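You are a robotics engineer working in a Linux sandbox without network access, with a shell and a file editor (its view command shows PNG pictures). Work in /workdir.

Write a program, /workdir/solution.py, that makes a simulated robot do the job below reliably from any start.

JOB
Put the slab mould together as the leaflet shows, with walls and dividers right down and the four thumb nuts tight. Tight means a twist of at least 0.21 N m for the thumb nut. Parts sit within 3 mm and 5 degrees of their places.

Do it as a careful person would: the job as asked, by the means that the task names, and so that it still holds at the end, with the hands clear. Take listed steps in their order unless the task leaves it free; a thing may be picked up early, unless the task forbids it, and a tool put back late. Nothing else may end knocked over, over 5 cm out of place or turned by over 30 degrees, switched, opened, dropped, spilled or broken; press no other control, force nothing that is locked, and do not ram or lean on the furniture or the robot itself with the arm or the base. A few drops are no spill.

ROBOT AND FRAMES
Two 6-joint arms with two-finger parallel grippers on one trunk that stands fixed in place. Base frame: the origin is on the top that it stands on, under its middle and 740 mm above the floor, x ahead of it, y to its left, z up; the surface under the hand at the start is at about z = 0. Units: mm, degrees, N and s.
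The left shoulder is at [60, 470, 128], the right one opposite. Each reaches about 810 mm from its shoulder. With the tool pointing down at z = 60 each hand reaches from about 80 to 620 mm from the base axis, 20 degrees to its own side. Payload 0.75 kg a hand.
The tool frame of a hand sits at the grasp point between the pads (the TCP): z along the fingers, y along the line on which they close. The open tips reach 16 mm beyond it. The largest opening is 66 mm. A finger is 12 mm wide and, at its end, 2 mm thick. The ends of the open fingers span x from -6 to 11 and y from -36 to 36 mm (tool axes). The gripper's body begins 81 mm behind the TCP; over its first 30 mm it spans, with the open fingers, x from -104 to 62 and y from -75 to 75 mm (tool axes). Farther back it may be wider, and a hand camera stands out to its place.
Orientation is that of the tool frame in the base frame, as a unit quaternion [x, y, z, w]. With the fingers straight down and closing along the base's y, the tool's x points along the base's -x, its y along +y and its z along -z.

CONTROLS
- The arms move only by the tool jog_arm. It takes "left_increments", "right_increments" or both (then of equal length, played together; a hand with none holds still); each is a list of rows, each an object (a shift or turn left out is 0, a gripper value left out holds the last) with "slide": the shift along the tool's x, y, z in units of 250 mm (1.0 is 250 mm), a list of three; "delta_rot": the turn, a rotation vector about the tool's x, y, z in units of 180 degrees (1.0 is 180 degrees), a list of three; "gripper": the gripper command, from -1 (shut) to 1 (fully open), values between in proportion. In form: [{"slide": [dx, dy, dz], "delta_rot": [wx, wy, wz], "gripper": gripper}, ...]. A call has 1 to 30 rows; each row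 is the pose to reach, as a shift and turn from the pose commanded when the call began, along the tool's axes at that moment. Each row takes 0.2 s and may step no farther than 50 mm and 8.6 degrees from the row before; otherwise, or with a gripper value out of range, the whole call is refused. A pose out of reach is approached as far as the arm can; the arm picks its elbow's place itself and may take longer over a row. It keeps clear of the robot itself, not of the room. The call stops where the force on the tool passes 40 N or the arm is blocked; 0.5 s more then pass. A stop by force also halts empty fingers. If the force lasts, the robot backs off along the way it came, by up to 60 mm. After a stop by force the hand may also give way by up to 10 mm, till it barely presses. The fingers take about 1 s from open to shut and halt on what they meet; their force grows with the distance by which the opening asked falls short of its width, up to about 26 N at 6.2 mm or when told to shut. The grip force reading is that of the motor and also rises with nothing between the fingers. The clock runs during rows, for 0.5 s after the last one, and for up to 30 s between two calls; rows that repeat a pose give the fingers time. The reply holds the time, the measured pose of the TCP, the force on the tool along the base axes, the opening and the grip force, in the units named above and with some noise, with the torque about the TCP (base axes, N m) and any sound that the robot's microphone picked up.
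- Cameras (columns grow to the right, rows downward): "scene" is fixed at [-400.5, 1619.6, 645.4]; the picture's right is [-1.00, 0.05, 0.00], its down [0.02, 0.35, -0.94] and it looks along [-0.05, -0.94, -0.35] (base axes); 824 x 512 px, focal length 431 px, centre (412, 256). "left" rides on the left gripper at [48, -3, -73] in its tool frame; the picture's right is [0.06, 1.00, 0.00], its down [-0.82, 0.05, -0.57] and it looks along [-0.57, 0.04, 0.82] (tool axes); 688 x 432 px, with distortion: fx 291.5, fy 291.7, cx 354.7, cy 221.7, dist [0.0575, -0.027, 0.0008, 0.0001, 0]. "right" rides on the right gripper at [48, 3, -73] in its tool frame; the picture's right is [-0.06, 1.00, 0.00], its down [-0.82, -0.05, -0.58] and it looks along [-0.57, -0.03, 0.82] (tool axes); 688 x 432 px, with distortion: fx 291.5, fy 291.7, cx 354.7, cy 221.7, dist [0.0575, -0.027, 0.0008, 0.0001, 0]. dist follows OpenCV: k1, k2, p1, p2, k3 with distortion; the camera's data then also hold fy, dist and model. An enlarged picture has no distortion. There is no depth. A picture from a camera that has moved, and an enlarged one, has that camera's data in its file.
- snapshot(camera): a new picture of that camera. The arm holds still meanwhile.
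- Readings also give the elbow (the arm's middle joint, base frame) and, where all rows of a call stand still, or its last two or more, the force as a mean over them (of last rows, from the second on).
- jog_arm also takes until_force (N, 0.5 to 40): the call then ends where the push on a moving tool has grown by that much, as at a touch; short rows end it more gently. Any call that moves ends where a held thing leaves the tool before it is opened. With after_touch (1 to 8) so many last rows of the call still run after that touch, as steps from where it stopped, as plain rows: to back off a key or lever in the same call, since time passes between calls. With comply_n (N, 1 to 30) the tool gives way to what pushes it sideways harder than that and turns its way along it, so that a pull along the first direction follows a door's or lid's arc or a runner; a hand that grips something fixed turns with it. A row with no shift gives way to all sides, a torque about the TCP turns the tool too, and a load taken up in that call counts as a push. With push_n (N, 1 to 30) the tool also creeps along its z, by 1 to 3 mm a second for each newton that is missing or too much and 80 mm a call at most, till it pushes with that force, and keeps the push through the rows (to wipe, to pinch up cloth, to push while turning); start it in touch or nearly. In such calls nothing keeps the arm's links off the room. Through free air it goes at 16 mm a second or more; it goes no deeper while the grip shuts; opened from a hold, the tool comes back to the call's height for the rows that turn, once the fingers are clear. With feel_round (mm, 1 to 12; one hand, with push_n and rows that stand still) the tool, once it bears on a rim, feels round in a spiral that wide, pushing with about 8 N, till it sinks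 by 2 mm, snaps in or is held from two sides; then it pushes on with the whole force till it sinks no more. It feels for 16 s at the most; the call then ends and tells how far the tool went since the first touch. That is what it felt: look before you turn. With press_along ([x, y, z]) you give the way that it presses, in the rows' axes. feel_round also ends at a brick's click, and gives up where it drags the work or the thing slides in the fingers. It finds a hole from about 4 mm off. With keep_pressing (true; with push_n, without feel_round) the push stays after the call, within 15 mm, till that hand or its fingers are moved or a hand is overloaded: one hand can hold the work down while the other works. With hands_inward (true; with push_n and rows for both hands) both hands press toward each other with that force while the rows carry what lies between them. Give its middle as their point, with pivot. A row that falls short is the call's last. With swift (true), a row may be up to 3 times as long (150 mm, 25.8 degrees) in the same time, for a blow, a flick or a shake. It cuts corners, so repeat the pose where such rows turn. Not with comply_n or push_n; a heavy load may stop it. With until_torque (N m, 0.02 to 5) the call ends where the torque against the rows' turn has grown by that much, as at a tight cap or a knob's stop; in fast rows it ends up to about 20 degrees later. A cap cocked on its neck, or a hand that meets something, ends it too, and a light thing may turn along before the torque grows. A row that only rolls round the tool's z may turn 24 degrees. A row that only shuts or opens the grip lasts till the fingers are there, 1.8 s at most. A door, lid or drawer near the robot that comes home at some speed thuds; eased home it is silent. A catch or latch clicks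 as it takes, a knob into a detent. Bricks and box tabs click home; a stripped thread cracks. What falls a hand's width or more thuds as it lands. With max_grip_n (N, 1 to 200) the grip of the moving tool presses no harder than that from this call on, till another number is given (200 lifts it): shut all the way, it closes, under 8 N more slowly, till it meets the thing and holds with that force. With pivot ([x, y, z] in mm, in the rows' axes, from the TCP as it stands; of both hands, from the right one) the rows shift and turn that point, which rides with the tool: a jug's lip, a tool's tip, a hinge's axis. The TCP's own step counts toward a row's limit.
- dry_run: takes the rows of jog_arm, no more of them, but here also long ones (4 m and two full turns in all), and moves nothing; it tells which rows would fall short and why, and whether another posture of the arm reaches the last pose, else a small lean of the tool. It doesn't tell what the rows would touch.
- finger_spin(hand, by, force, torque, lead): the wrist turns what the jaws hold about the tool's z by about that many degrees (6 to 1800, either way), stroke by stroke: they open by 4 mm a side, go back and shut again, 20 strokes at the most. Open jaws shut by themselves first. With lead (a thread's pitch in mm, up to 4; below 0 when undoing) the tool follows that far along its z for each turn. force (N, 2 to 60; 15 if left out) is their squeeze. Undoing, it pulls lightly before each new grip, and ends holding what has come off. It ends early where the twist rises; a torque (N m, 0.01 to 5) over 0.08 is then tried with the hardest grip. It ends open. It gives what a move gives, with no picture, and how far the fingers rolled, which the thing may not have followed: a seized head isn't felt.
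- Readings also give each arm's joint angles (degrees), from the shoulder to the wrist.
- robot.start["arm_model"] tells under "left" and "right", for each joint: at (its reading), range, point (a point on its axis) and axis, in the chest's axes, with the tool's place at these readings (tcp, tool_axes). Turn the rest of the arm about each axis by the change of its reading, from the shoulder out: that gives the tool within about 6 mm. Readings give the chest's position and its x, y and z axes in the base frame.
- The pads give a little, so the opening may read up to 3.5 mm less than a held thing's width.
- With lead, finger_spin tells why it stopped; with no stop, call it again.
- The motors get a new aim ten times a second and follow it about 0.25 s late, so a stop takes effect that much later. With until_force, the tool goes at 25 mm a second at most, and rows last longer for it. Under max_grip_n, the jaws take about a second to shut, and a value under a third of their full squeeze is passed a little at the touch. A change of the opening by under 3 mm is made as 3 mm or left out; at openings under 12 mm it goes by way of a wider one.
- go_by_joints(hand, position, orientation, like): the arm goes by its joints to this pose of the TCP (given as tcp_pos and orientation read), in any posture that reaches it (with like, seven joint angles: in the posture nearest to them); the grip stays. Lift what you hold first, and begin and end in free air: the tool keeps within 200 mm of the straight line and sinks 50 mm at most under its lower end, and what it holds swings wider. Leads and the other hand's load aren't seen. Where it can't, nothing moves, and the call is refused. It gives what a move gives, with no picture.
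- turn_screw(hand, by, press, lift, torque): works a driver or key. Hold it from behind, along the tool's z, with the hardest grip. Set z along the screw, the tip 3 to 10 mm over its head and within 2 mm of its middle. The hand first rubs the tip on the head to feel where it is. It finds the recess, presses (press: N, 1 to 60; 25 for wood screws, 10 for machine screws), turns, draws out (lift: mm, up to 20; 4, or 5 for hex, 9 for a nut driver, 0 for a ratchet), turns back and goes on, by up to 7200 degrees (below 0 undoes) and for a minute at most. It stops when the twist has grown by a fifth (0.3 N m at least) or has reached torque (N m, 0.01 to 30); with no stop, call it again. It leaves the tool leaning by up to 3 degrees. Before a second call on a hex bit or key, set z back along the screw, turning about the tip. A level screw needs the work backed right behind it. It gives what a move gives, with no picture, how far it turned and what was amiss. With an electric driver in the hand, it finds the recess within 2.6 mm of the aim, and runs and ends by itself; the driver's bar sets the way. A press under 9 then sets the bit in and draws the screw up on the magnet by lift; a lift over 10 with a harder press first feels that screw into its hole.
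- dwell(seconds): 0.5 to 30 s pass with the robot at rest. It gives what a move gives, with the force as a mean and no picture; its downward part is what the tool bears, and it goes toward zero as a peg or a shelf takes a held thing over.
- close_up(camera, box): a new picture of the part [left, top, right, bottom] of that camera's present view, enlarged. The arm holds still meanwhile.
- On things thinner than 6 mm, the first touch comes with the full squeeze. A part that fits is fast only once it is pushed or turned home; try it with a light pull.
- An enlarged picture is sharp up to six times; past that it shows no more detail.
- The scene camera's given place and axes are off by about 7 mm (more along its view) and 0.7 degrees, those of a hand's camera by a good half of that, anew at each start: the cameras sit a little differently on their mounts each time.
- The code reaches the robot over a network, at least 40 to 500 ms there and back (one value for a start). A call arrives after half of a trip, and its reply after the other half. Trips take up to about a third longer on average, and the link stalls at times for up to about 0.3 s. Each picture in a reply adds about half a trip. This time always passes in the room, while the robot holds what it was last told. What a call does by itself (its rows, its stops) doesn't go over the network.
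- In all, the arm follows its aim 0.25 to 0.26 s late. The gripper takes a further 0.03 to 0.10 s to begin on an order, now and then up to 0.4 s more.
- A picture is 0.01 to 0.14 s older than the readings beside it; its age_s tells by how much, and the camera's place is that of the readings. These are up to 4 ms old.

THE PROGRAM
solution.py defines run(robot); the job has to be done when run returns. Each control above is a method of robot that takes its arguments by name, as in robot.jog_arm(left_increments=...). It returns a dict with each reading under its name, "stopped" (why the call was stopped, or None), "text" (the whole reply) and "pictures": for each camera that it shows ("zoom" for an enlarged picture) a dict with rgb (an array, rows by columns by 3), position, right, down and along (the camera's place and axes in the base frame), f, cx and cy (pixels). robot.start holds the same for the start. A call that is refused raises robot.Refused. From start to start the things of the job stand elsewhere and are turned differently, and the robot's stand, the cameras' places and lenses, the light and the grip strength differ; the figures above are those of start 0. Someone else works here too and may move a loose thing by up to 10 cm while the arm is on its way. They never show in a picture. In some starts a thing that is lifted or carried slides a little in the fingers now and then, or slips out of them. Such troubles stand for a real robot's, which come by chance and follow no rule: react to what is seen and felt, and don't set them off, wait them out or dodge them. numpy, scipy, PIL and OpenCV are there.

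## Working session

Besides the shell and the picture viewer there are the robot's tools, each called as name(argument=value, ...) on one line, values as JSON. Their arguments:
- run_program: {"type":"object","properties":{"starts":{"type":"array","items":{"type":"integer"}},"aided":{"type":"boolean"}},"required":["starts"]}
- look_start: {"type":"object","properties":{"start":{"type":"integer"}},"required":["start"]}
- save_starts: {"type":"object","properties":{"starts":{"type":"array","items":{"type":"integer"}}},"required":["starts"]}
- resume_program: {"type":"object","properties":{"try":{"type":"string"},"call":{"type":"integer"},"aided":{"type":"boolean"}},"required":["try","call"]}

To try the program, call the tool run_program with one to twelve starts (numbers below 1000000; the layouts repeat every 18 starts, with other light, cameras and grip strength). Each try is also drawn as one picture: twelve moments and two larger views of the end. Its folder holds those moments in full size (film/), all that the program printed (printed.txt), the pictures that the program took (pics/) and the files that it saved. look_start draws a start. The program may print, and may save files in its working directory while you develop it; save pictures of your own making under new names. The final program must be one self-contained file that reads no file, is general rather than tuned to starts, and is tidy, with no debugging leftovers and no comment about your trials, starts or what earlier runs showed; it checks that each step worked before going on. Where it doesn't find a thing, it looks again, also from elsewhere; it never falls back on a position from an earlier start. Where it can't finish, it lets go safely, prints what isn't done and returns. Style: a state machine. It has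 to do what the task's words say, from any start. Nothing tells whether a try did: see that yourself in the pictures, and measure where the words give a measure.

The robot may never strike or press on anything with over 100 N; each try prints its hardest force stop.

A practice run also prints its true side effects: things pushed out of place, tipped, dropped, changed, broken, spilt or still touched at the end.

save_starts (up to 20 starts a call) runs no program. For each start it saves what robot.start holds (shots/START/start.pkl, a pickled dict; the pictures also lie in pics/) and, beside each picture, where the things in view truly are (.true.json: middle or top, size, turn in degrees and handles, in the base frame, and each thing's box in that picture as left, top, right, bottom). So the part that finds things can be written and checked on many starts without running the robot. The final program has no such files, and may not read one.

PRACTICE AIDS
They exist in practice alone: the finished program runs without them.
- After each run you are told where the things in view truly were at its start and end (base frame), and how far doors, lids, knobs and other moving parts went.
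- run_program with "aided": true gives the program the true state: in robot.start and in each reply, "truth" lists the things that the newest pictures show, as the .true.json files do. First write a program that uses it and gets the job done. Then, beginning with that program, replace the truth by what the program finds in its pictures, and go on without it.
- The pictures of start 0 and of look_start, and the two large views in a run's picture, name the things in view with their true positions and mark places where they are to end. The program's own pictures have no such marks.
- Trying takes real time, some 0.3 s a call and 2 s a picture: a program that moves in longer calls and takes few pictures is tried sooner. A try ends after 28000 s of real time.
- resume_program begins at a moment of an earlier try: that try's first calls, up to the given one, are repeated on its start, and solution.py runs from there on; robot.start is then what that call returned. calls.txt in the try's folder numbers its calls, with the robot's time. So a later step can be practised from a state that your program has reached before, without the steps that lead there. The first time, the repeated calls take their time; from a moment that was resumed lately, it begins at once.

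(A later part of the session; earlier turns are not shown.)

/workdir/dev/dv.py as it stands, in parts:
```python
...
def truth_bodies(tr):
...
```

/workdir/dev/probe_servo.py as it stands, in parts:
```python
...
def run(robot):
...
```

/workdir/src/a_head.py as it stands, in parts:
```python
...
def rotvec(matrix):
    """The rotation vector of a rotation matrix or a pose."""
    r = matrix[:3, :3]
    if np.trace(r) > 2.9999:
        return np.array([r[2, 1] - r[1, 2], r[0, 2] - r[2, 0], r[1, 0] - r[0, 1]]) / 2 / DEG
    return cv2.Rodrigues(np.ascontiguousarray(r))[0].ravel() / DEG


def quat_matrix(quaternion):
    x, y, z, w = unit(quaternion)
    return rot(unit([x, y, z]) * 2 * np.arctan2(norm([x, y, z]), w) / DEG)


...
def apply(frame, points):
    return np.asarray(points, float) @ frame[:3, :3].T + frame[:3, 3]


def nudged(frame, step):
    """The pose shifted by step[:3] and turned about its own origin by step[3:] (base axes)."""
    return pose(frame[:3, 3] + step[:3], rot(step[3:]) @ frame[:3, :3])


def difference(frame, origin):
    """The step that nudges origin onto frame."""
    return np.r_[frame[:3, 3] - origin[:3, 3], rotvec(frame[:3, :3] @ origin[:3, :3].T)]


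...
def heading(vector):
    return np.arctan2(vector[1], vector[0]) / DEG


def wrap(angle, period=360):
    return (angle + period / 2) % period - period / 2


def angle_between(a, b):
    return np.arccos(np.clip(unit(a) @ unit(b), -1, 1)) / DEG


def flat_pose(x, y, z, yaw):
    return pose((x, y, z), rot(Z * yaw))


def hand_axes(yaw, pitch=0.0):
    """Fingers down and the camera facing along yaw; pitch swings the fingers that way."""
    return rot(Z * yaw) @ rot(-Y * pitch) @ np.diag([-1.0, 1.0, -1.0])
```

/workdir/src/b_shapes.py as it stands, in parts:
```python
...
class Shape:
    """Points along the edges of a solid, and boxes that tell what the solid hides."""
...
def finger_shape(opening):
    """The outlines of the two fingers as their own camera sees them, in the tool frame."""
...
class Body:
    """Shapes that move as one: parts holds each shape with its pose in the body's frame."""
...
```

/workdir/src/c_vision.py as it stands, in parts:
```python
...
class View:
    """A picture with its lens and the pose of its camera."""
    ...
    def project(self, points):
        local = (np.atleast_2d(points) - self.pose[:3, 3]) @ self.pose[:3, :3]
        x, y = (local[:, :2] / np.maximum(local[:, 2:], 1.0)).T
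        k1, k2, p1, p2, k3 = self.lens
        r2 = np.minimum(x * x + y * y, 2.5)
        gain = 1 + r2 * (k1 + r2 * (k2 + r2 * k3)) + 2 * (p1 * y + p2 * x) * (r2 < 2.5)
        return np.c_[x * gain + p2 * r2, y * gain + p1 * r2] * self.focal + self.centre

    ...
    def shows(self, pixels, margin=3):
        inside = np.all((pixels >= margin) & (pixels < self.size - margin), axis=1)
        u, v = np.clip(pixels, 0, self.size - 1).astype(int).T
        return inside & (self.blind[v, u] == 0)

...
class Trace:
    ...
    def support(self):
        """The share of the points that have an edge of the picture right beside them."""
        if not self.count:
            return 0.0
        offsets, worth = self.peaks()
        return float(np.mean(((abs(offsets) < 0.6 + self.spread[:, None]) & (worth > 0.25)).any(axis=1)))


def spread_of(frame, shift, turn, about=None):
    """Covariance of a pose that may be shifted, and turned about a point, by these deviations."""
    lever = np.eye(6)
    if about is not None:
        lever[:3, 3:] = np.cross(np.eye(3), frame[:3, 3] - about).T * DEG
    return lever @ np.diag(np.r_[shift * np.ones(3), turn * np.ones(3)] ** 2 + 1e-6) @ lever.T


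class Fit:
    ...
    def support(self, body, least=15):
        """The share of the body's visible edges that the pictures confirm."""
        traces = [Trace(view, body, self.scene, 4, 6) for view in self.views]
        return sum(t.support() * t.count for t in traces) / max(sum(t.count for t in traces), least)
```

```bash
cd /workdir
cat > src/d_arm.py <<'E'


# ---------------------------------------------------------------------------- the arms

FULL_OPENING = 66.0
JOINT_PLAY = np.array([0.28, 1.45, 0.95, 0.32, 0.55, 0.38])
PINCH = np.array([2.5, 0.0, 8.0])
HAND_BALLS = np.array([
    (0, 0, -5, 24), (0, 30, -45, 32), (0, -30, -45, 32), (0, 42, -98, 38), (0, -42, -98, 38),
    (45, 0, -88, 27), (-42, 0, -105, 36), (-76, 0, -108, 34), (0, 0, -145, 45), (0, 0, -200, 45)], float)


class Trouble(Exception):
    """A step did not work."""


def turn_y(angle):
    c, s = np.cos(angle * DEG), np.sin(angle * DEG)
    return np.array([[c, 0, s], [0, 1, 0], [-s, 0, c]])


def turn_z(angle):
    c, s = np.cos(angle * DEG), np.sin(angle * DEG)
    return np.array([[c, -s, 0], [s, c, 0], [0, 0, 1]])


class Linkage:
    """An arm's geometry, and the errors by which its hand lies off its joint readings."""

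    # Joint offsets, shift of the foot, sag of three joints, shift and tilt of the tool.
    ERROR_SPREAD = np.array([1, .5, .4, 2.5, 1.3, 2.5, 3.5, 3.5, 1.2, .4, .4, .2, .4, .4, .6, .2, .2])

    def __init__(self, model, chest):
        used = [0, 1, 3, 4, 5, 6]
        points = np.array(model["point"])[used]
        self.limits = np.array(model["range"])[used]
        self.mirror = np.sign(model["axis"][0][2])
        self.shoulder = points[1] + np.round(chest)
        upper = points[2] - points[1]
        self.upper, self.fore = norm(upper), norm(points[4] - points[2])
        self.hand = norm(model["tcp"] - points[4])
        self.crank = angle_between(upper, Z) * np.sign(upper @ np.cross(model["axis"][1], Z)) - model["at"][1]
        self.errors = np.zeros(len(self.ERROR_SPREAD))

    def elbow(self, q):
        return self.shoulder + self.upper * (turn_z(self.mirror * q[0]) @ turn_y(q[1] + self.crank))[:, 2]

    def forward(self, q):
        """The tool pose that the robot reads at these joint angles."""
        fore = turn_z(self.mirror * q[0]) @ turn_y(q[1] + q[2])
        tool = fore @ turn_z(self.mirror * q[3]) @ turn_y(q[4]) @ turn_z(self.mirror * q[5])
        return pose(self.elbow(q) + self.fore * fore[:, 2] + self.hand * tool[:, 2], tool)

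    def wrist(self, frame):
        return frame[:3, 3] - self.hand * frame[:3, 2]

    def stretch(self, frame):
        """How far the wrist is from being out of reach."""
        return self.upper + self.fore - norm(self.wrist(frame) - self.shoulder)

    def backward(self, frame):
        way = self.wrist(frame) - self.shoulder
        cosine = (way @ way - self.upper ** 2 - self.fore ** 2) / (2 * self.upper * self.fore)
        bend = np.arccos(np.clip(cosine, -1, 1))
        lean = angle_between(way, Z) - np.arctan2(self.fore * np.sin(bend), self.upper + self.fore * np.cos(bend)) / DEG
        r = (turn_z(heading(way)) @ turn_y(lean + bend / DEG)).T @ frame[:3, :3]
        return np.array([self.mirror * heading(way), lean - self.crank, bend / DEG + self.crank,
                         self.mirror * heading(r[:, 2]), angle_between(r[:, 2], Z),
                         self.mirror * heading(r[2] * (-1, 1, 0))])

    def _bent(self, q, errors):
        slopes = np.sin(np.array([q[1] + self.crank, q[1] + q[2], q[1] + q[2] + q[4]]) * DEG)
        levers = np.cumsum((slopes * (self.upper, self.fore, self.hand))[::-1])[::-1] / 400
        result = errors[:6].copy()
        result[[1, 2, 4]] += errors[9:12] * levers
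        return result

    def true_pose(self, q, errors=None):
        errors = self.errors if errors is None else errors
        tool = pose(errors[12:15], rot([*errors[15:17], 0]))
        return pose(errors[6:9]) @ self.forward(q + self._bent(q, errors)) @ tool

    def joints(self, frame):
        """The joint readings at which the hand truly has this pose."""
        tool = pose(self.errors[12:15], rot([*self.errors[15:17], 0]))
        q = self.backward(pose(-self.errors[6:9]) @ frame @ inv(tool))
        return q - self._bent(q, self.errors)

    def allows(self, q, margin=4):
        inside = np.all((q > self.limits[:, 0] + margin) & (q < self.limits[:, 1] - margin))
        return inside and q[2] > self.crank + 6 + margin and q[4] > 8 + margin

    def strain(self, frame):
        """0 for a comfortable pose, more near the arm's limits, infinite beyond them."""
        if self.stretch(frame) < 3:
            return np.inf
        q = self.joints(frame)
        if not self.allows(q, 7):
            return np.inf
        excess = [(45 - q[2]) / 8, (35 - q[4]) / 12, (q[4] - 110) / 8, (abs(q[5]) - 150) / 12, (q[2] - 140) / 12]
        return float(np.sum(np.maximum(excess, 0) ** 2))

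    def balls(self, frame):
        """Balls (x, y, z, radius) that fill the hand and the forearm."""
        wrist, elbow = self.wrist(frame), self.elbow(self.backward(frame))
        forearm = wrist + np.linspace(0.15, 1, 6)[:, None] * (elbow - wrist)
        return np.vstack([np.c_[apply(frame, HAND_BALLS[:, :3]), HAND_BALLS[:, 3]], np.c_[forearm, np.full(6, 42)]])

    def route(self, start, goal, extra_turn=0):
        """Poses along a swing round the shoulder, eased in and out."""
        yaw = wrap(heading(goal[:3, 1]) - heading(start[:3, 1])) + extra_turn
        rest = rotvec((turn_z(yaw) @ start[:3, :3]).T @ goal[:3, :3])
        a, b = (self.wrist(frame) - self.shoulder for frame in (start, goal))
        a, b = (np.array([heading(way), norm(way[:2]), way[2]]) for way in (a, b))
        length = max(norm(goal[:3, 3] - start[:3, 3]), norm((b - a) * (8, 1, 1)))
        count = int(max(length / 26, np.hypot(yaw, norm(rest)) / 6)) + 2
        share = np.linspace(0, 1, count + 1)[1:]
        poses = []
        for t in share - 0.05 * np.sin(2 * np.pi * share):
            azimuth, radius, height = a + t * (b - a)
            axes = turn_z(t * yaw) @ start[:3, :3] @ rot(t * rest)
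            poses.append(pose(self.shoulder + turn_z(azimuth) @ (radius, 0, height) + self.hand * axes[:, 2], axes))
        return poses


class Arm:
    """One arm: moves to true poses in spite of its joints' friction, and takes pictures."""

    def __init__(self, robot, side):
        self.robot, self.side = robot, side
        self.links = Linkage(robot.start["arm_model"][side], robot.start["chest position"])
        self.take(robot.start)
        self.aim = self.q.copy()
        self.rest_lag = np.zeros(6)
        picture = robot.start["pictures"][side]
        axes = np.array([picture["right"], picture["down"], picture["along"]]).T
        self.eye = inv(self.links.forward(self.q)) @ pose(picture["position"], rot(rotvec(axes)))
        self.lens = View(picture, self.eye)
        self.load = None

    def take(self, reply):
        side = self.side
        self.q = self.links.backward(pose(reply[side + "_tcp_pos"], quat_matrix(reply[side + "_orientation"])))
        self.force = np.array(reply[side + "_contact_force"])
        self.torque = np.array(reply[side + "_wrist_torque"])
        self.opening = reply[side + "_gripper_width"]

    @property
    def pose(self):
        return self.links.true_pose(self.q)

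    def resume(self, reply):
        """Takes over after the robot has changed the commanded pose by itself."""
        self.take(reply)
        self.rest_lag = np.array([0, -0.3, 0, 0, 0, 0.0])
        self.aim = self.q + self.rest_lag

    def play(self, aims, opening=None, **options):
        """Commands these joint angles row by row; tells whether all rows were played."""
        while len(aims):
            start = inv(self.links.forward(self.aim))
            rows, last = [], np.eye(4)
            while len(aims) and len(rows) < 30:
                reached, relative = aims[0], start @ self.links.forward(aims[0])
                step = inv(last) @ relative
                excess = max(norm(step[:3, 3]) / 46, norm(rotvec(step)) / 8.3)
                if excess > 1:
                    reached = self.aim + (reached - self.aim) / (int(excess) + 1.5)
                    relative = start @ self.links.forward(reached)
                else:
                    aims = aims[1:]
                rows.append({"slide": (relative[:3, 3] / 250).tolist(), "delta_rot": (rotvec(relative) / 180).tolist()})
                if opening is not None:
                    rows[-1]["gripper"] = 2 * min(opening / FULL_OPENING, 1) - 1
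                self.aim, last = reached, relative
                if norm(rotvec(relative)) > 160:
                    break
            reply = self.robot.jog_arm(**{self.side + "_increments": rows}, **options)
            self.take(reply)
            if reply["stopped"] or "out of reach" in reply["text"]:
                print(f"{self.side} hand stopped:", reply["stopped"] or "it fell short")
                self.resume(reply)
                return False
        return True

    def follow(self, poses, opening=None, free=True, **options):
        """Moves through true poses; each joint's aim leads by what its friction holds it back."""
        path = np.array([self.q] + [self.links.joints(frame) for frame in poses])
        lag, anchor, aims = self.aim - self.q, self.q.copy(), []
        way = np.zeros(6)
        for q in path[1:]:
            turning = abs(q - anchor) > 0.04
            way = np.where(turning, np.sign(q - anchor), way)
            anchor = np.where(turning, q, anchor)
            aims.append(q + np.where(way == 0, lag, self.rest_lag + way * JOINT_PLAY / 2))
        before = self.q
        if not self.play(aims, opening, **options):
            return False
        if free:
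            lag = self.aim - self.q
            sliding = (way != 0) & (abs(self.q - before) > 0.1)
            self.rest_lag = np.where(sliding, lag - way * JOINT_PLAY / 2, self.rest_lag)
            self.rest_lag = np.clip(self.rest_lag, lag - 0.7 * JOINT_PLAY, lag + 0.7 * JOINT_PLAY)
        return True

    def line(self, *goals, step=12.0, opening=None, free=True, **options):
        """Straight moves through the goals."""
        start, poses = self.pose, []
        for goal in goals:
            if not self.links.allows(self.links.joints(goal), 1):
                raise Trouble(f"a pose is out of the {self.side} arm's reach")
            way = difference(goal, start)
            count = int(max(norm(way[:3]) / step, norm(way[3:]) / min(step / 2, 6))) + 1
            poses += [nudged(start, way * (i + 1) / count) for i in range(count)]
            start = goal
        return self.follow(poses, opening, free, **options)

    def swung(self, shift, yaw, point):
        """The hand's pose when the wrist alone shifts a point sideways and turns it about the vertical."""
        frame = self.pose
        wrist = self.links.wrist(frame)
        lever = point - wrist
        miss = np.asarray(shift)[:2] - np.cross(Z * yaw * DEG, lever)[:2]
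        turn = rot([-miss[1] / lever[2] / DEG, miss[0] / lever[2] / DEG, yaw])
        return pose(wrist - turn @ wrist, turn) @ frame

    def settle(self, goal, tolerance=0.5, tries=3):
        """Takes up what is left of the way to the goal: sideways by the wrist, which sticks least."""
        for _ in range(tries):
            way = difference(goal, self.pose)
            if abs(way[2]) > 1 + tolerance or norm(way[:2]) > 2.5 or norm(way[3:5]) > 1:
                self.line(goal, step=4)
            elif norm(way[:2]) > tolerance or abs(way[5]) > tolerance:
                self.line(self.swung(way[:2], way[5], self.pose[:3, 3]), step=4)
            else:
                break

    def grip(self, opening):
        self.play([self.aim, self.aim], opening)

    def rest(self, seconds):
        self.take(self.robot.dwell(seconds=seconds))

    def finger_cover(self, view):
        """The part of one of this hand's pictures that its own fingers cover."""
        cover = np.zeros_like(view.blind)
        corners = [(-27, 7, -55), *FINGER[1:4], (18, 22, -32), (24, 24, -44), (24, 60, -44), (10, 60, -70)]
        for side in (1, -1):
            points = np.array([(x, side * (self.opening / 2 + y), z) for x, y, z in corners])
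            cv2.fillPoly(cover, [view.project(apply(view.pose @ inv(self.eye), points)).astype(np.int32)], 1)
        return cv2.dilate(cover, np.ones((9, 9), np.uint8))

    def look(self, points=None, most=5.0):
        """A picture, enlarged to hold just these points if any are given."""
        box = None
        if points is not None:
            self.lens.pose = self.pose @ self.eye
            pixels = self.lens.project(points)
            low, high, size = np.maximum(pixels.min(0), 0), np.minimum(pixels.max(0), self.lens.size), self.lens.size
            zoom = min(most, *(size / np.maximum(high - low + 16, 1)))
            if zoom > 1.15:
                corner = np.clip((low + high - size / zoom) / 2, 0, size - size / zoom)
                box = [int(v) for v in (*corner, *(corner + size / zoom))]
        reply = self.robot.close_up(camera=self.side, box=box) if box else self.robot.snapshot(camera=self.side)
        view = View(next(iter(reply["pictures"].values())), self.pose @ self.eye)
        view.blind = self.finger_cover(view)
        return view

    def viewpoint(self, target, yaw, elevation, distance, off_axis=20):
        """The pose from which the camera sees the target that far from its axis, clear of the fingers."""
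        sight = self.eye[:3, :3] @ rot(X * off_axis) @ Z
        axes = hand_axes(yaw, 90 - elevation - angle_between(sight, Z))
        return pose(target - axes @ (distance * sight + self.eye[:3, 3]), axes)

    def blocker(self):
        """The hand as something that hides things from the other camera."""
        shape = Shape("hand", (1, 1, 1))
        half = self.opening / 2
        for side in (1, -1):
            for x0, x1, wide, z0, z1 in ((-7, 12, 8, 17, 2), (-15, 16, 17, 2, -20), (-27, 24, 32, -20, -81)):
                shape.box((x0, side * (half - 1), z0), (x1, side * (half + wide), z1))
        shape.box((-104, -75, -81), (62, 75, -240))
        return Body(self.pose, shape)
E
cat > src/e_survey.py <<'E'


# ---------------------------------------------------------------------------- finding things

STAND_TOP = 12.0
STAND_SLOTS = dict(zip(PLATES, (-44.0, 7.0, 51.0, 91.0)))


def flattened(frame, height=0.0):
    return flat_pose(frame[0, 3], frame[1, 3], height, heading(frame[:3, 0]))


def stand_body(frame):
    body = Body(frame)
    body.parts = [(shape, pose((0, y, STAND_TOP + shape.size[2] / 2))) for shape, y in STAND_SLOTS.items()]
    return body


def best_place(views, probes, centre, span, yaws, step=10.0):
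    """The pose on the table (with its score) at which marks on a thing meet the colours they expect.

    Each probe is a function of the picture, points at which it should be high and as many at
    which it should be low.
    """
    maps = [[cv2.GaussianBlur(feature(view.image), (0, 0), 2.5) for feature, _, _ in probes] for view in views]
    grid = np.arange(-span, span + 1, step)
    shifts = np.array([(centre[0] + x, centre[1] + y, 0) for x in grid for y in grid])
    best = (-np.inf, None)
    for yaw in yaws:
        score = np.zeros(len(shifts))
        for view, view_maps in zip(views, maps):
            for feature_map, (_, high, low) in zip(view_maps, probes):
                pixels = view.project((shifts[:, None] + np.vstack([high, low]) @ turn_z(yaw).T).reshape(-1, 3))
                u, v = np.clip(pixels, 0, view.size - 1).astype(int).T
                values = np.where(view.shows(pixels), feature_map[v, u], np.nan).reshape(len(shifts), 2, -1)
                score += np.nan_to_num(np.tanh(values[:, 0] - values[:, 1])).mean(axis=1)
        if score.max() > best[0]:
            best = (score.max(), flat_pose(*shifts[score.argmax()], yaw))
    return best[0] / len(views) / len(probes), best[1]


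def greenness(image):
    return np.clip(8 * (image[..., 1] - image[..., ::2].max(axis=2)) / (image[..., 1] + 20), 0, 2)


def orangeness(image):
    return np.clip(8 * ((image[..., 0] - image[..., 2]) / (image[..., 0] + 20) - 0.45), 0, 2)


def paleness(image):
    return 3 * np.log((image[..., 0] + 8) / (image[..., 2] + 8)).clip(-1, -0.05) + np.log(image[..., 0] + 8)


def plate_probe(feature, shape, y):
    """Marks on the upper edge of a plate in a stand, and next to it."""
    half, top = shape.size[0] / 2, STAND_TOP + shape.size[2]
    along = np.linspace(10 - half, half - 10, 6)
    high = [(x, y, top - 6) for x in (*along, *along)] + [(s * (half - 8), y, top - 6) for s in (1, -1, 1, -1)]
    low = [(x, y + side, top + 14) for side in (-22, 22) for x in along]
    low += [(s * (half + beyond), y, top - 6) for beyond in (10, 20) for s in (1, -1)]
    return feature, np.array(high), np.array(low)


def base_probe():
    """Marks just inside and outside the edge of the base."""
    marks = [((x, s * 95), (0, s)) for x in np.linspace(-120, 120, 7) for s in (1, -1)]
    marks += [((s * 140, y), (s, 0)) for y in np.linspace(-75, 75, 5) for s in (1, -1)]
    edge, out = (np.array(column, float) for column in zip(*marks))
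    level = np.full(len(edge), FLOOR)
    return paleness, np.c_[edge - 11 * out, level], np.c_[edge + 14 * out, level]


STAND_PROBES = [plate_probe(greenness, LONG_DIVIDER, STAND_SLOTS[LONG_DIVIDER]),
                plate_probe(orangeness, SHORT_DIVIDER, STAND_SLOTS[SHORT_DIVIDER])]


def calibrate_eye(arm, views):
    """Finds where the camera sits on its hand from the outlines of the open fingers."""
    fingers, found = Body(np.eye(4), finger_shape(FULL_OPENING)), []
    for view in views:
        frame, blind = view.pose, view.blind
        view.pose, view.blind = arm.eye, np.zeros_like(blind)
        fit = Fit([view], [fingers], {view: spread_of(arm.eye, 4, 0.4)}).run(54)
        found.append((fit.support(fingers), difference(view.pose, arm.eye)))
        view.pose, view.blind = frame, blind
    best = max(support for support, _ in found)
    arm.eye = nudged(arm.eye, np.median([step for support, step in found if support > best - 0.06], axis=0))
    return best > 0.75


class Sighting:
    """One picture of one body: where the camera was in the body's frame, and how surely."""

    def __init__(self, arm, view, body):
        self.arm, self.q, self.view, self.body = arm, arm.q.copy(), view, body

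    def match(self, shift, turn, reach):
        view, body = self.view, self.body
        view.pose = self.arm.links.true_pose(self.q) @ self.arm.eye
        fit = Fit([view], [body], {view: spread_of(view.pose, shift, turn)}).run(reach).run(14)
        self.support = fit.support(body, least=60)
        self.camera = inv(body.pose) @ view.pose
        floor = np.diag([0.35, 0.35, 0.35, 0.1, 0.1, 0.1]) ** 2
        self.weights = np.linalg.cholesky(inv(2 * fit.covariance + floor)).T

    def miss(self, errors, frame):
        return self.weights @ difference(self.arm.links.true_pose(self.q, errors) @ self.arm.eye, frame @ self.camera)


def calibrate(sightings):
    """Finds the arms' errors and the bodies' places on the table that explain the sightings best."""
    sightings = [s for s in sightings if s.support > 0.55]
    arms, bodies = (list(dict.fromkeys(getattr(s, key) for s in sightings)) for key in ("arm", "body"))
    if not sightings:
        return
    size = len(Linkage.ERROR_SPREAD)
    stiffness = np.concatenate([Linkage.ERROR_SPREAD ** -2] * len(arms) + [np.full(3, 1e-6)] * len(bodies))
    values = np.concatenate([arm.links.errors for arm in arms] +
                            [(*body.pose[:2, 3], heading(body.pose[:3, 0])) for body in bodies])
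    for round_ in range(6):
        matrix, vector = np.diag(stiffness), -stiffness * values
        for sighting in sightings:
            own = np.r_[size * arms.index(sighting.arm) + np.arange(size),
                        size * len(arms) + 3 * bodies.index(sighting.body) + np.arange(3)]
            trials = values[own] + np.vstack([np.zeros(len(own)), 0.01 * np.eye(len(own))])
            misses = np.array([sighting.miss(v[:size], flat_pose(v[-3], v[-2], 0, v[-1])) for v in trials])
            slopes = (misses[1:] - misses[0]) * 100
            sighting.error = norm(misses[0])
            trust = 1 / (1 + (sighting.error / 4) ** 2) if round_ else 1
            matrix[np.ix_(own, own)] += trust * slopes @ slopes.T
            vector[own] -= trust * slopes @ misses[0]
        values = values + np.linalg.solve(matrix, vector)
    for i, arm in enumerate(arms):
        arm.links.errors = values[size * i:size * (i + 1)]
    for body, (x, y, yaw) in zip(bodies, values[size * len(arms):].reshape(-1, 3)):
        body.pose = flat_pose(x, y, 0, yaw)
E
cat > dev/t_survey.py <<'E'
exec(open('/workdir/dev/dv.py').read())
for s in (2,5,6,15):
    d=pickle.load(open(f'runs/004_start{s}/log.pkl','rb'));B=truth_bodies(d['start']['truth'])
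    class Rb: start=d['start']
    t=time.time();S=[];base=None
    for h in('left','right'):
        A=Arm(Rb,h);ls=[l for l in d['log'] if l['kind']=='pic' and l['h']==h and l['tag'] in('stand','base')]
        assert abs(A.q-np.array(d['start'][h+'_joint angles'])[[0,1,3,4,5,6]]).max()<.4,(A.q,d['start'][h+'_joint angles'])
        vs=[View(l['pic'],np.eye(4)) for l in ls];ok=calibrate_eye(A,vs[:1]+vs[4:6])
        for v,l in zip(vs,ls): v.pose=l['read']@A.eye;v.blind=A.finger_cover(v)
        sc,T=best_place(vs[:1],STAND_PROBES,(300,330 if h=='left' else -250),160,np.arange(-32,33,4)+(180 if h=='left' else 0));stand=stand_body(T)
        print(s,h,ok,'stand',round(sc,2),difference(T,B[h].pose@pose((0,44,0)))[[0,1,5]],end=' ')
        sc,T=best_place(vs[4:6],[base_probe()],(270,30),150,np.arange(0,180,5));print('base',round(sc,2),difference(T,B['base'].pose)[[0,1,5]])
        base=base or Body(T,BASE)
        for v,l in zip(vs,ls):
            A.q=A.links.backward(l['read']);S.append(Sighting(A,v,stand if l['tag']=='stand' else base));S[-1].match(12,4,60)
    calibrate(S);print(np.array([x.support for x in S]))
    for x in S:x.match(3,1,16)
    calibrate(S);print(np.array([x.support for x in S]),'\n',np.round([x.error for x in S],1),difference(base.pose,B['base'].pose),difference(stand.pose,B[h].pose@pose((0,44,0))),round(time.time()-t,1))
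E
python3 dev/t_survey.py | tr -s ' '
```

```text
2 left True stand 0.45 [40.4 13.19 -1. ] base 0.63 [ 22. 6. 178.]
2 right True stand 0.58 [-3. 1. -4.] base 0.65 [ -8. 6. 173.]
[0.65 0.67 0.89 0.69 0.97 0.85 0.93 0.87 0.94 0.8 0.93 0.87 0.91 0.9 0.91 0.94 0.94 0.93 0.93 0.81]
[0.65 0.68 0.58 0.68 0.97 0.85 0.93 0.87 0.94 0.79 0.93 0.87 0.91 0.9 0.91 0.93 0.93 0.94 0.93 0.81] 
 [5.8 0.9 1.7 1.3 0.8 0.9 1.2 0.7 0.7 1. 1. 0.3 0.4 1.5 1.3 1.1 1. 0.9 1. 1.4] [ 1.83 -2.61 0. 0. 0. 179.82] [ 0.64 -2.89 0. 0. 0. -0.43] 3.3
5 left True stand 0.36 [ 4.3 5.94 -1. ] base 0.58 [-5. 6. 6.]
5 right True stand 0.53 [ -2.3 -24.94 7. ] base 0.47 [ 5. -24. 6.]
[0.93 0.89 0.88 0.87 0.9 0.64 0.91 0.87 0.92 0.86 0.91 0.89 0.92 0.9 0.96 0.93 0.79 0.68 0.89 0.92]
[0.93 0.89 0.88 0.87 0.9 0.66 0.89 0.87 0.92 0.85 0.91 0.89 0.92 0.91 0.96 0.93 0.79 0.71 0.89 0.92] 
 [ 1.1 1.4 1.1 1.4 0.8 10.2 1.1 1. 0.6 0.6 0.9 0.9 0.4 1.6 0.8 1. 1. 1.5 1.1 0.5] [4.32 4.08 0. 0. 0. 0.75] [5.82 4.04 0. 0. 0. 0.8 ] 3.0
6 left True stand 0.45 [ 5.39 -5.5 -1. ] base 0.66 [ -5. -10. -174.]
6 right True stand 0.57 [ 27.4 -15.76 -2. ] base 0.47 [ 5. 0. 176.]
[0.91 0.92 0.9 0.91 0.95 0.94 0.94 0.9 0.96 0.97 0.65 0.63 0.89 0.67 0.96 0.91 0.9 0.92 0.96 0.83]
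[0.92 0.92 0.9 0.91 0.95 0.94 0.94 0.9 0.96 0.97 0.68 0.65 0.57 0.69 0.96 0.91 0.9 0.87 0.96 0.83] 
 [1.8 0.7 1.3 1.2 1.2 0.8 0.8 0.4 1.1 0.7 2.2 2. 4.5 0.6 0.9 1.3 1.2 1. 1.6 1.8] [ -2.19 2.62 0. 0. 0. -179.84] [17.23 -0.59 0. 0. 0. -0.09] 3.1
15 left True stand 0.4 [15.77 6.99 -3. ] base 0.63 [ 6. -18. 180.]
15 right True stand 0.5 [30. 8. -4.] base 0.57 [-14. 12. 175.]
[0.9 0.91 0.86 0.88 0.94 0.93 0.85 0.94 0.96 0.93 0.67 0.6 0.57 0.62 0.89 0.93 0.93 0.91 0.96 0.96]
[0.9 0.92 0.86 0.87 0.94 0.92 0.86 0.94 0.95 0.93 0.66 0.58 0.55 0.62 0.91 0.93 0.94 0.91 0.95 0.96] 
 [1.1 0.8 1.1 0.8 0.7 1.1 0.6 1. 0.8 1.7 1. 0.7 0.8 1.3 1.2 0.8 0.7 0.6 1.1 1. ] [ -3.87 -1.92 0. 0. 0. 179.8 ] [43.24 -1.51 0. 0. 0. 0.23] 3.1
```

```bash
cd /workdir; ls; wc -l src/*.py dev/*.py; cat src/a_head.py src/b_shapes.py
```

```text
dev
mont.py
pics
runs
shots
solution.py
src
start0
tab.py
v
   93 src/a_head.py
  118 src/b_shapes.py
  234 src/c_vision.py
  283 src/d_arm.py
  136 src/e_survey.py
   12 dev/an1.py
   16 dev/an2.py
   38 dev/an3.py
   23 dev/an4.py
   54 dev/an5.py
   29 dev/an6.py
   35 dev/an7.py
   39 dev/dv.py
   78 dev/plib.py
   41 dev/probe_servo.py
   19 dev/t_survey.py
 1248 total
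"""Puts the slab mould together: side walls, end walls, long dividers, short dividers, nuts.

Every part is located by fitting its outline to the hand cameras' pictures. While one hand
sets a part in, the other one watches and tells how far the part is from its place.
Lengths are in mm, angles in degrees; a pose is a 4 x 4 matrix.
"""
import itertools

import cv2
import numpy as np

cv2.setNumThreads(1)

# ---------------------------------------------------------------------------- poses

X, Y, Z = np.eye(3)
DEG = np.pi / 180
inv = np.linalg.inv
norm = np.linalg.norm


def unit(v):
    v = np.asarray(v, float)
    return v / np.maximum(norm(v, axis=-1, keepdims=True), 1e-12)


def rot(vector):
    """The rotation matrix of a rotation vector."""
    return cv2.Rodrigues(np.asarray(vector, float) * DEG)[0]


def rotvec(matrix):
    """The rotation vector of a rotation matrix or a pose."""
    r = matrix[:3, :3]
    if np.trace(r) > 2.9999:
        return np.array([r[2, 1] - r[1, 2], r[0, 2] - r[2, 0], r[1, 0] - r[0, 1]]) / 2 / DEG
    return cv2.Rodrigues(np.ascontiguousarray(r))[0].ravel() / DEG


def quat_matrix(quaternion):
    x, y, z, w = unit(quaternion)
    return rot(unit([x, y, z]) * 2 * np.arctan2(norm([x, y, z]), w) / DEG)


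def pose(position=(0, 0, 0), rotation=None):
    result = np.eye(4)
    result[:3, 3] = position
    if rotation is not None:
        result[:3, :3] = rotation
    return result


def apply(frame, points):
    return np.asarray(points, float) @ frame[:3, :3].T + frame[:3, 3]


def nudged(frame, step):
    """The pose shifted by step[:3] and turned about its own origin by step[3:] (base axes)."""
    return pose(frame[:3, 3] + step[:3], rot(step[3:]) @ frame[:3, :3])


def difference(frame, origin):
    """The step that nudges origin onto frame."""
    return np.r_[frame[:3, 3] - origin[:3, 3], rotvec(frame[:3, :3] @ origin[:3, :3].T)]


def raised(frame, height):
    return pose(Z * height) @ frame


def at_height(frame, height):
    return raised(frame, height - frame[2, 3])


def heading(vector):
    return np.arctan2(vector[1], vector[0]) / DEG


def wrap(angle, period=360):
    return (angle + period / 2) % period - period / 2


def angle_between(a, b):
    return np.arccos(np.clip(unit(a) @ unit(b), -1, 1)) / DEG


def flat_pose(x, y, z, yaw):
    return pose((x, y, z), rot(Z * yaw))


def hand_axes(yaw, pitch=0.0):
    """Fingers down and the camera facing along yaw; pitch swings the fingers that way."""
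    return rot(Z * yaw) @ rot(-Y * pitch) @ np.diag([-1.0, 1.0, -1.0])


# ---------------------------------------------------------------------------- the parts

class Shape:
    """Points along the edges of a solid, and boxes that tell what the solid hides."""

    def __init__(self, name, size, bevel=0.0):
        self.name, self.size, self.bevel = name, np.array(size, float), bevel
        self.rows = np.zeros((0, 16))
        self.boxes = np.zeros((0, 2, 3))

    def _add(self, points, tangents, faces, widths, radius):
        count = len(points)
        columns = [points, tangents, *faces, widths, [radius], np.arange(count)[:, None] - count // 2]
        rows = np.hstack([np.broadcast_to(c, (count, np.shape(c)[-1])) for c in columns])
        self.rows = np.vstack([self.rows, rows])

    def edge(self, a, b, faces, widths, radius=None):
        """A straight edge between two faces, given by their normals and widths."""
        a, b = np.array(a, float), np.array(b, float)
        half = max(int(norm(b - a) / 2 - 1.2), 0)
        points = (a + b) / 2 + np.arange(-half, half + 1)[:, None] * unit(b - a)
        if radius is None:
            radius = self.bevel
            points = points - radius * (faces[0] + faces[1]) / (1 + faces[0] @ faces[1])
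        self._add(points, unit(b - a), faces, widths, radius)

    def rod(self, x, y, low, high, radius):
        """The two flanks of an upright cylinder."""
        for a, b in ((low, high), (high, low)):
            self.edge((x, y, a), (x, y, b), (0 * Z, 0 * Z), (99, 99), radius)

    def rim(self, centre, radius, face, widths, hole=False):
        """A circular edge of a level face."""
        angles = np.linspace(0, 2 * np.pi, int(2 * np.pi * radius), endpoint=False)
        out = np.c_[np.cos(angles), np.sin(angles), 0 * angles]
        self._add(centre + radius * out, np.cross(Z, out), (face, -out if hole else out), widths, 0)

    def prism(self, outline, axes, low, high):
        """An anticlockwise outline in the first two axes, drawn out along the third."""
        corners = np.array(outline, float) @ np.array(axes[:2])
        along, depth = axes[2], high - low
        sides = np.roll(corners, -1, 0) - corners
        normals, lengths = unit(np.cross(sides, along)), norm(sides, axis=1)
        for i, corner in enumerate(corners):
            for level, face in ((low, -along), (high, along)):
                start = corner + level * along
                self.edge(start, start + sides[i], (normals[i], face), (depth, abs(normals[i]) @ self.size))
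            if np.cross(sides[i - 1], sides[i]) @ along > 0:
                self.edge(corner + low * along, corner + high * along,
                          (normals[i - 1], normals[i]), (lengths[i - 1], lengths[i]))

    def box(self, low, high):
        self.boxes = np.vstack([self.boxes, np.sort([low, high], axis=0)[None]])


def notched_plate(name, size, notches, depth, facing, chamfer=0.0):
    """A plate with notches (middle, width) cut into its side that faces along `facing`."""
    shape = Shape(name, size, bevel=0.5)
    axes = (X, facing, np.cross(X, facing))
    a, b, c = (abs(axis) @ shape.size / 2 for axis in axes)
    cuts = [a] + [m + s * w / 2 for m, w in sorted(notches, reverse=True) for s in (1, -1)] + [-a]
    outline = [(-a, chamfer - b), (chamfer - a, -b), (a - chamfer, -b), (a, chamfer - b)]
    for right, left in zip(cuts[::2], cuts[1::2]):
        outline += [(right, b - depth)] if right < a else []
        outline += [(right, b - chamfer), (right - chamfer, b), (left + chamfer, b), (left, b - chamfer)]
        outline += [(left, b - depth)] if left > -a else []
        shape.box(np.dot((left, -b, -c), axes), np.dot((right, b, c), axes))
    shape.box(np.dot((-a, -b, -c), axes), np.dot((a, b - depth, c), axes))
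    shape.prism(list(dict.fromkeys(outline)), axes, -c, c)
    return shape


FLOOR, WALL_TOP, STUD_TOP = 20.0, 70.0, 82.0
STUDS = [np.array([x, y, STUD_TOP]) for x in (-119.4, 119.4) for y in (-75.7, 75.7)]


def base_shape():
    shape = Shape("base", (280, 190, FLOOR), bevel=1.5)
    shape.prism([(-140, -95), (140, -95), (140, 95), (-140, 95)], (X, Y, Z), 0, FLOOR)
    shape.box((-140, -95, 0), (140, 95, FLOOR))
    for x, y, top in STUDS:
        shape.rod(x, y, FLOOR, top - 2, 3.0)
        shape.rim((x, y, top), 2.0, Z, (4, 2))
        shape.box((x - 2, y - 2, FLOOR), (x + 2, y + 2, top - 1))
    return shape


BASE = base_shape()
SIDE_WALL = notched_plate("side wall", (256.4, 16, 50), [(-103.7, 13.4), (-33, 5.4), (33, 5.4), (103.7, 13.4)], 4, Y)
END_WALL = notched_plate("end wall", (142, 12, 50), [(-23, 5.4), (23, 5.4)], 4, Y)
LONG_DIVIDER = notched_plate("long divider", (202, 4, 62), [(-33, 5.4), (33, 5.4)], 31.4, Z, chamfer=2)
SHORT_DIVIDER = notched_plate("short divider", (142, 4, 62), [(-23, 5.4), (23, 5.4)], 31.4, -Z, chamfer=2)
for hole_x in (-119.4, 119.4):
    SIDE_WALL.rim((hole_x, 0, 25), 3.7, Z, (5, 50), hole=True)
PLATES = (SIDE_WALL, END_WALL, LONG_DIVIDER, SHORT_DIVIDER)


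def finger_shape(opening):
    """The outlines of the two fingers as their own camera sees them, in the tool frame."""
    shape = Shape("fingers", (1, 1, 1))
    for side in (1, -1):
        far, tip, near, back, root = ((x, side * (opening / 2 + y), z) for x, y, z in FINGER)
        for a, b in ((far, tip), (tip, near), (back, root)):
            shape.edge(a, b, (0 * Z, 0 * Z), (99, 99), 0)
    return shape


FINGER = ((-21.65, 5.5, -40), (-1.75, -0.07, 15), (8.35, -0.07, 15), (8.35, 1.67, 15), (16.45, 19.1, -25))


class Body:
    """Shapes that move as one: parts holds each shape with its pose in the body's frame."""

    def __init__(self, frame, *shapes):
        self.pose = frame
        self.parts = [(shape, np.eye(4)) for shape in shapes]
```

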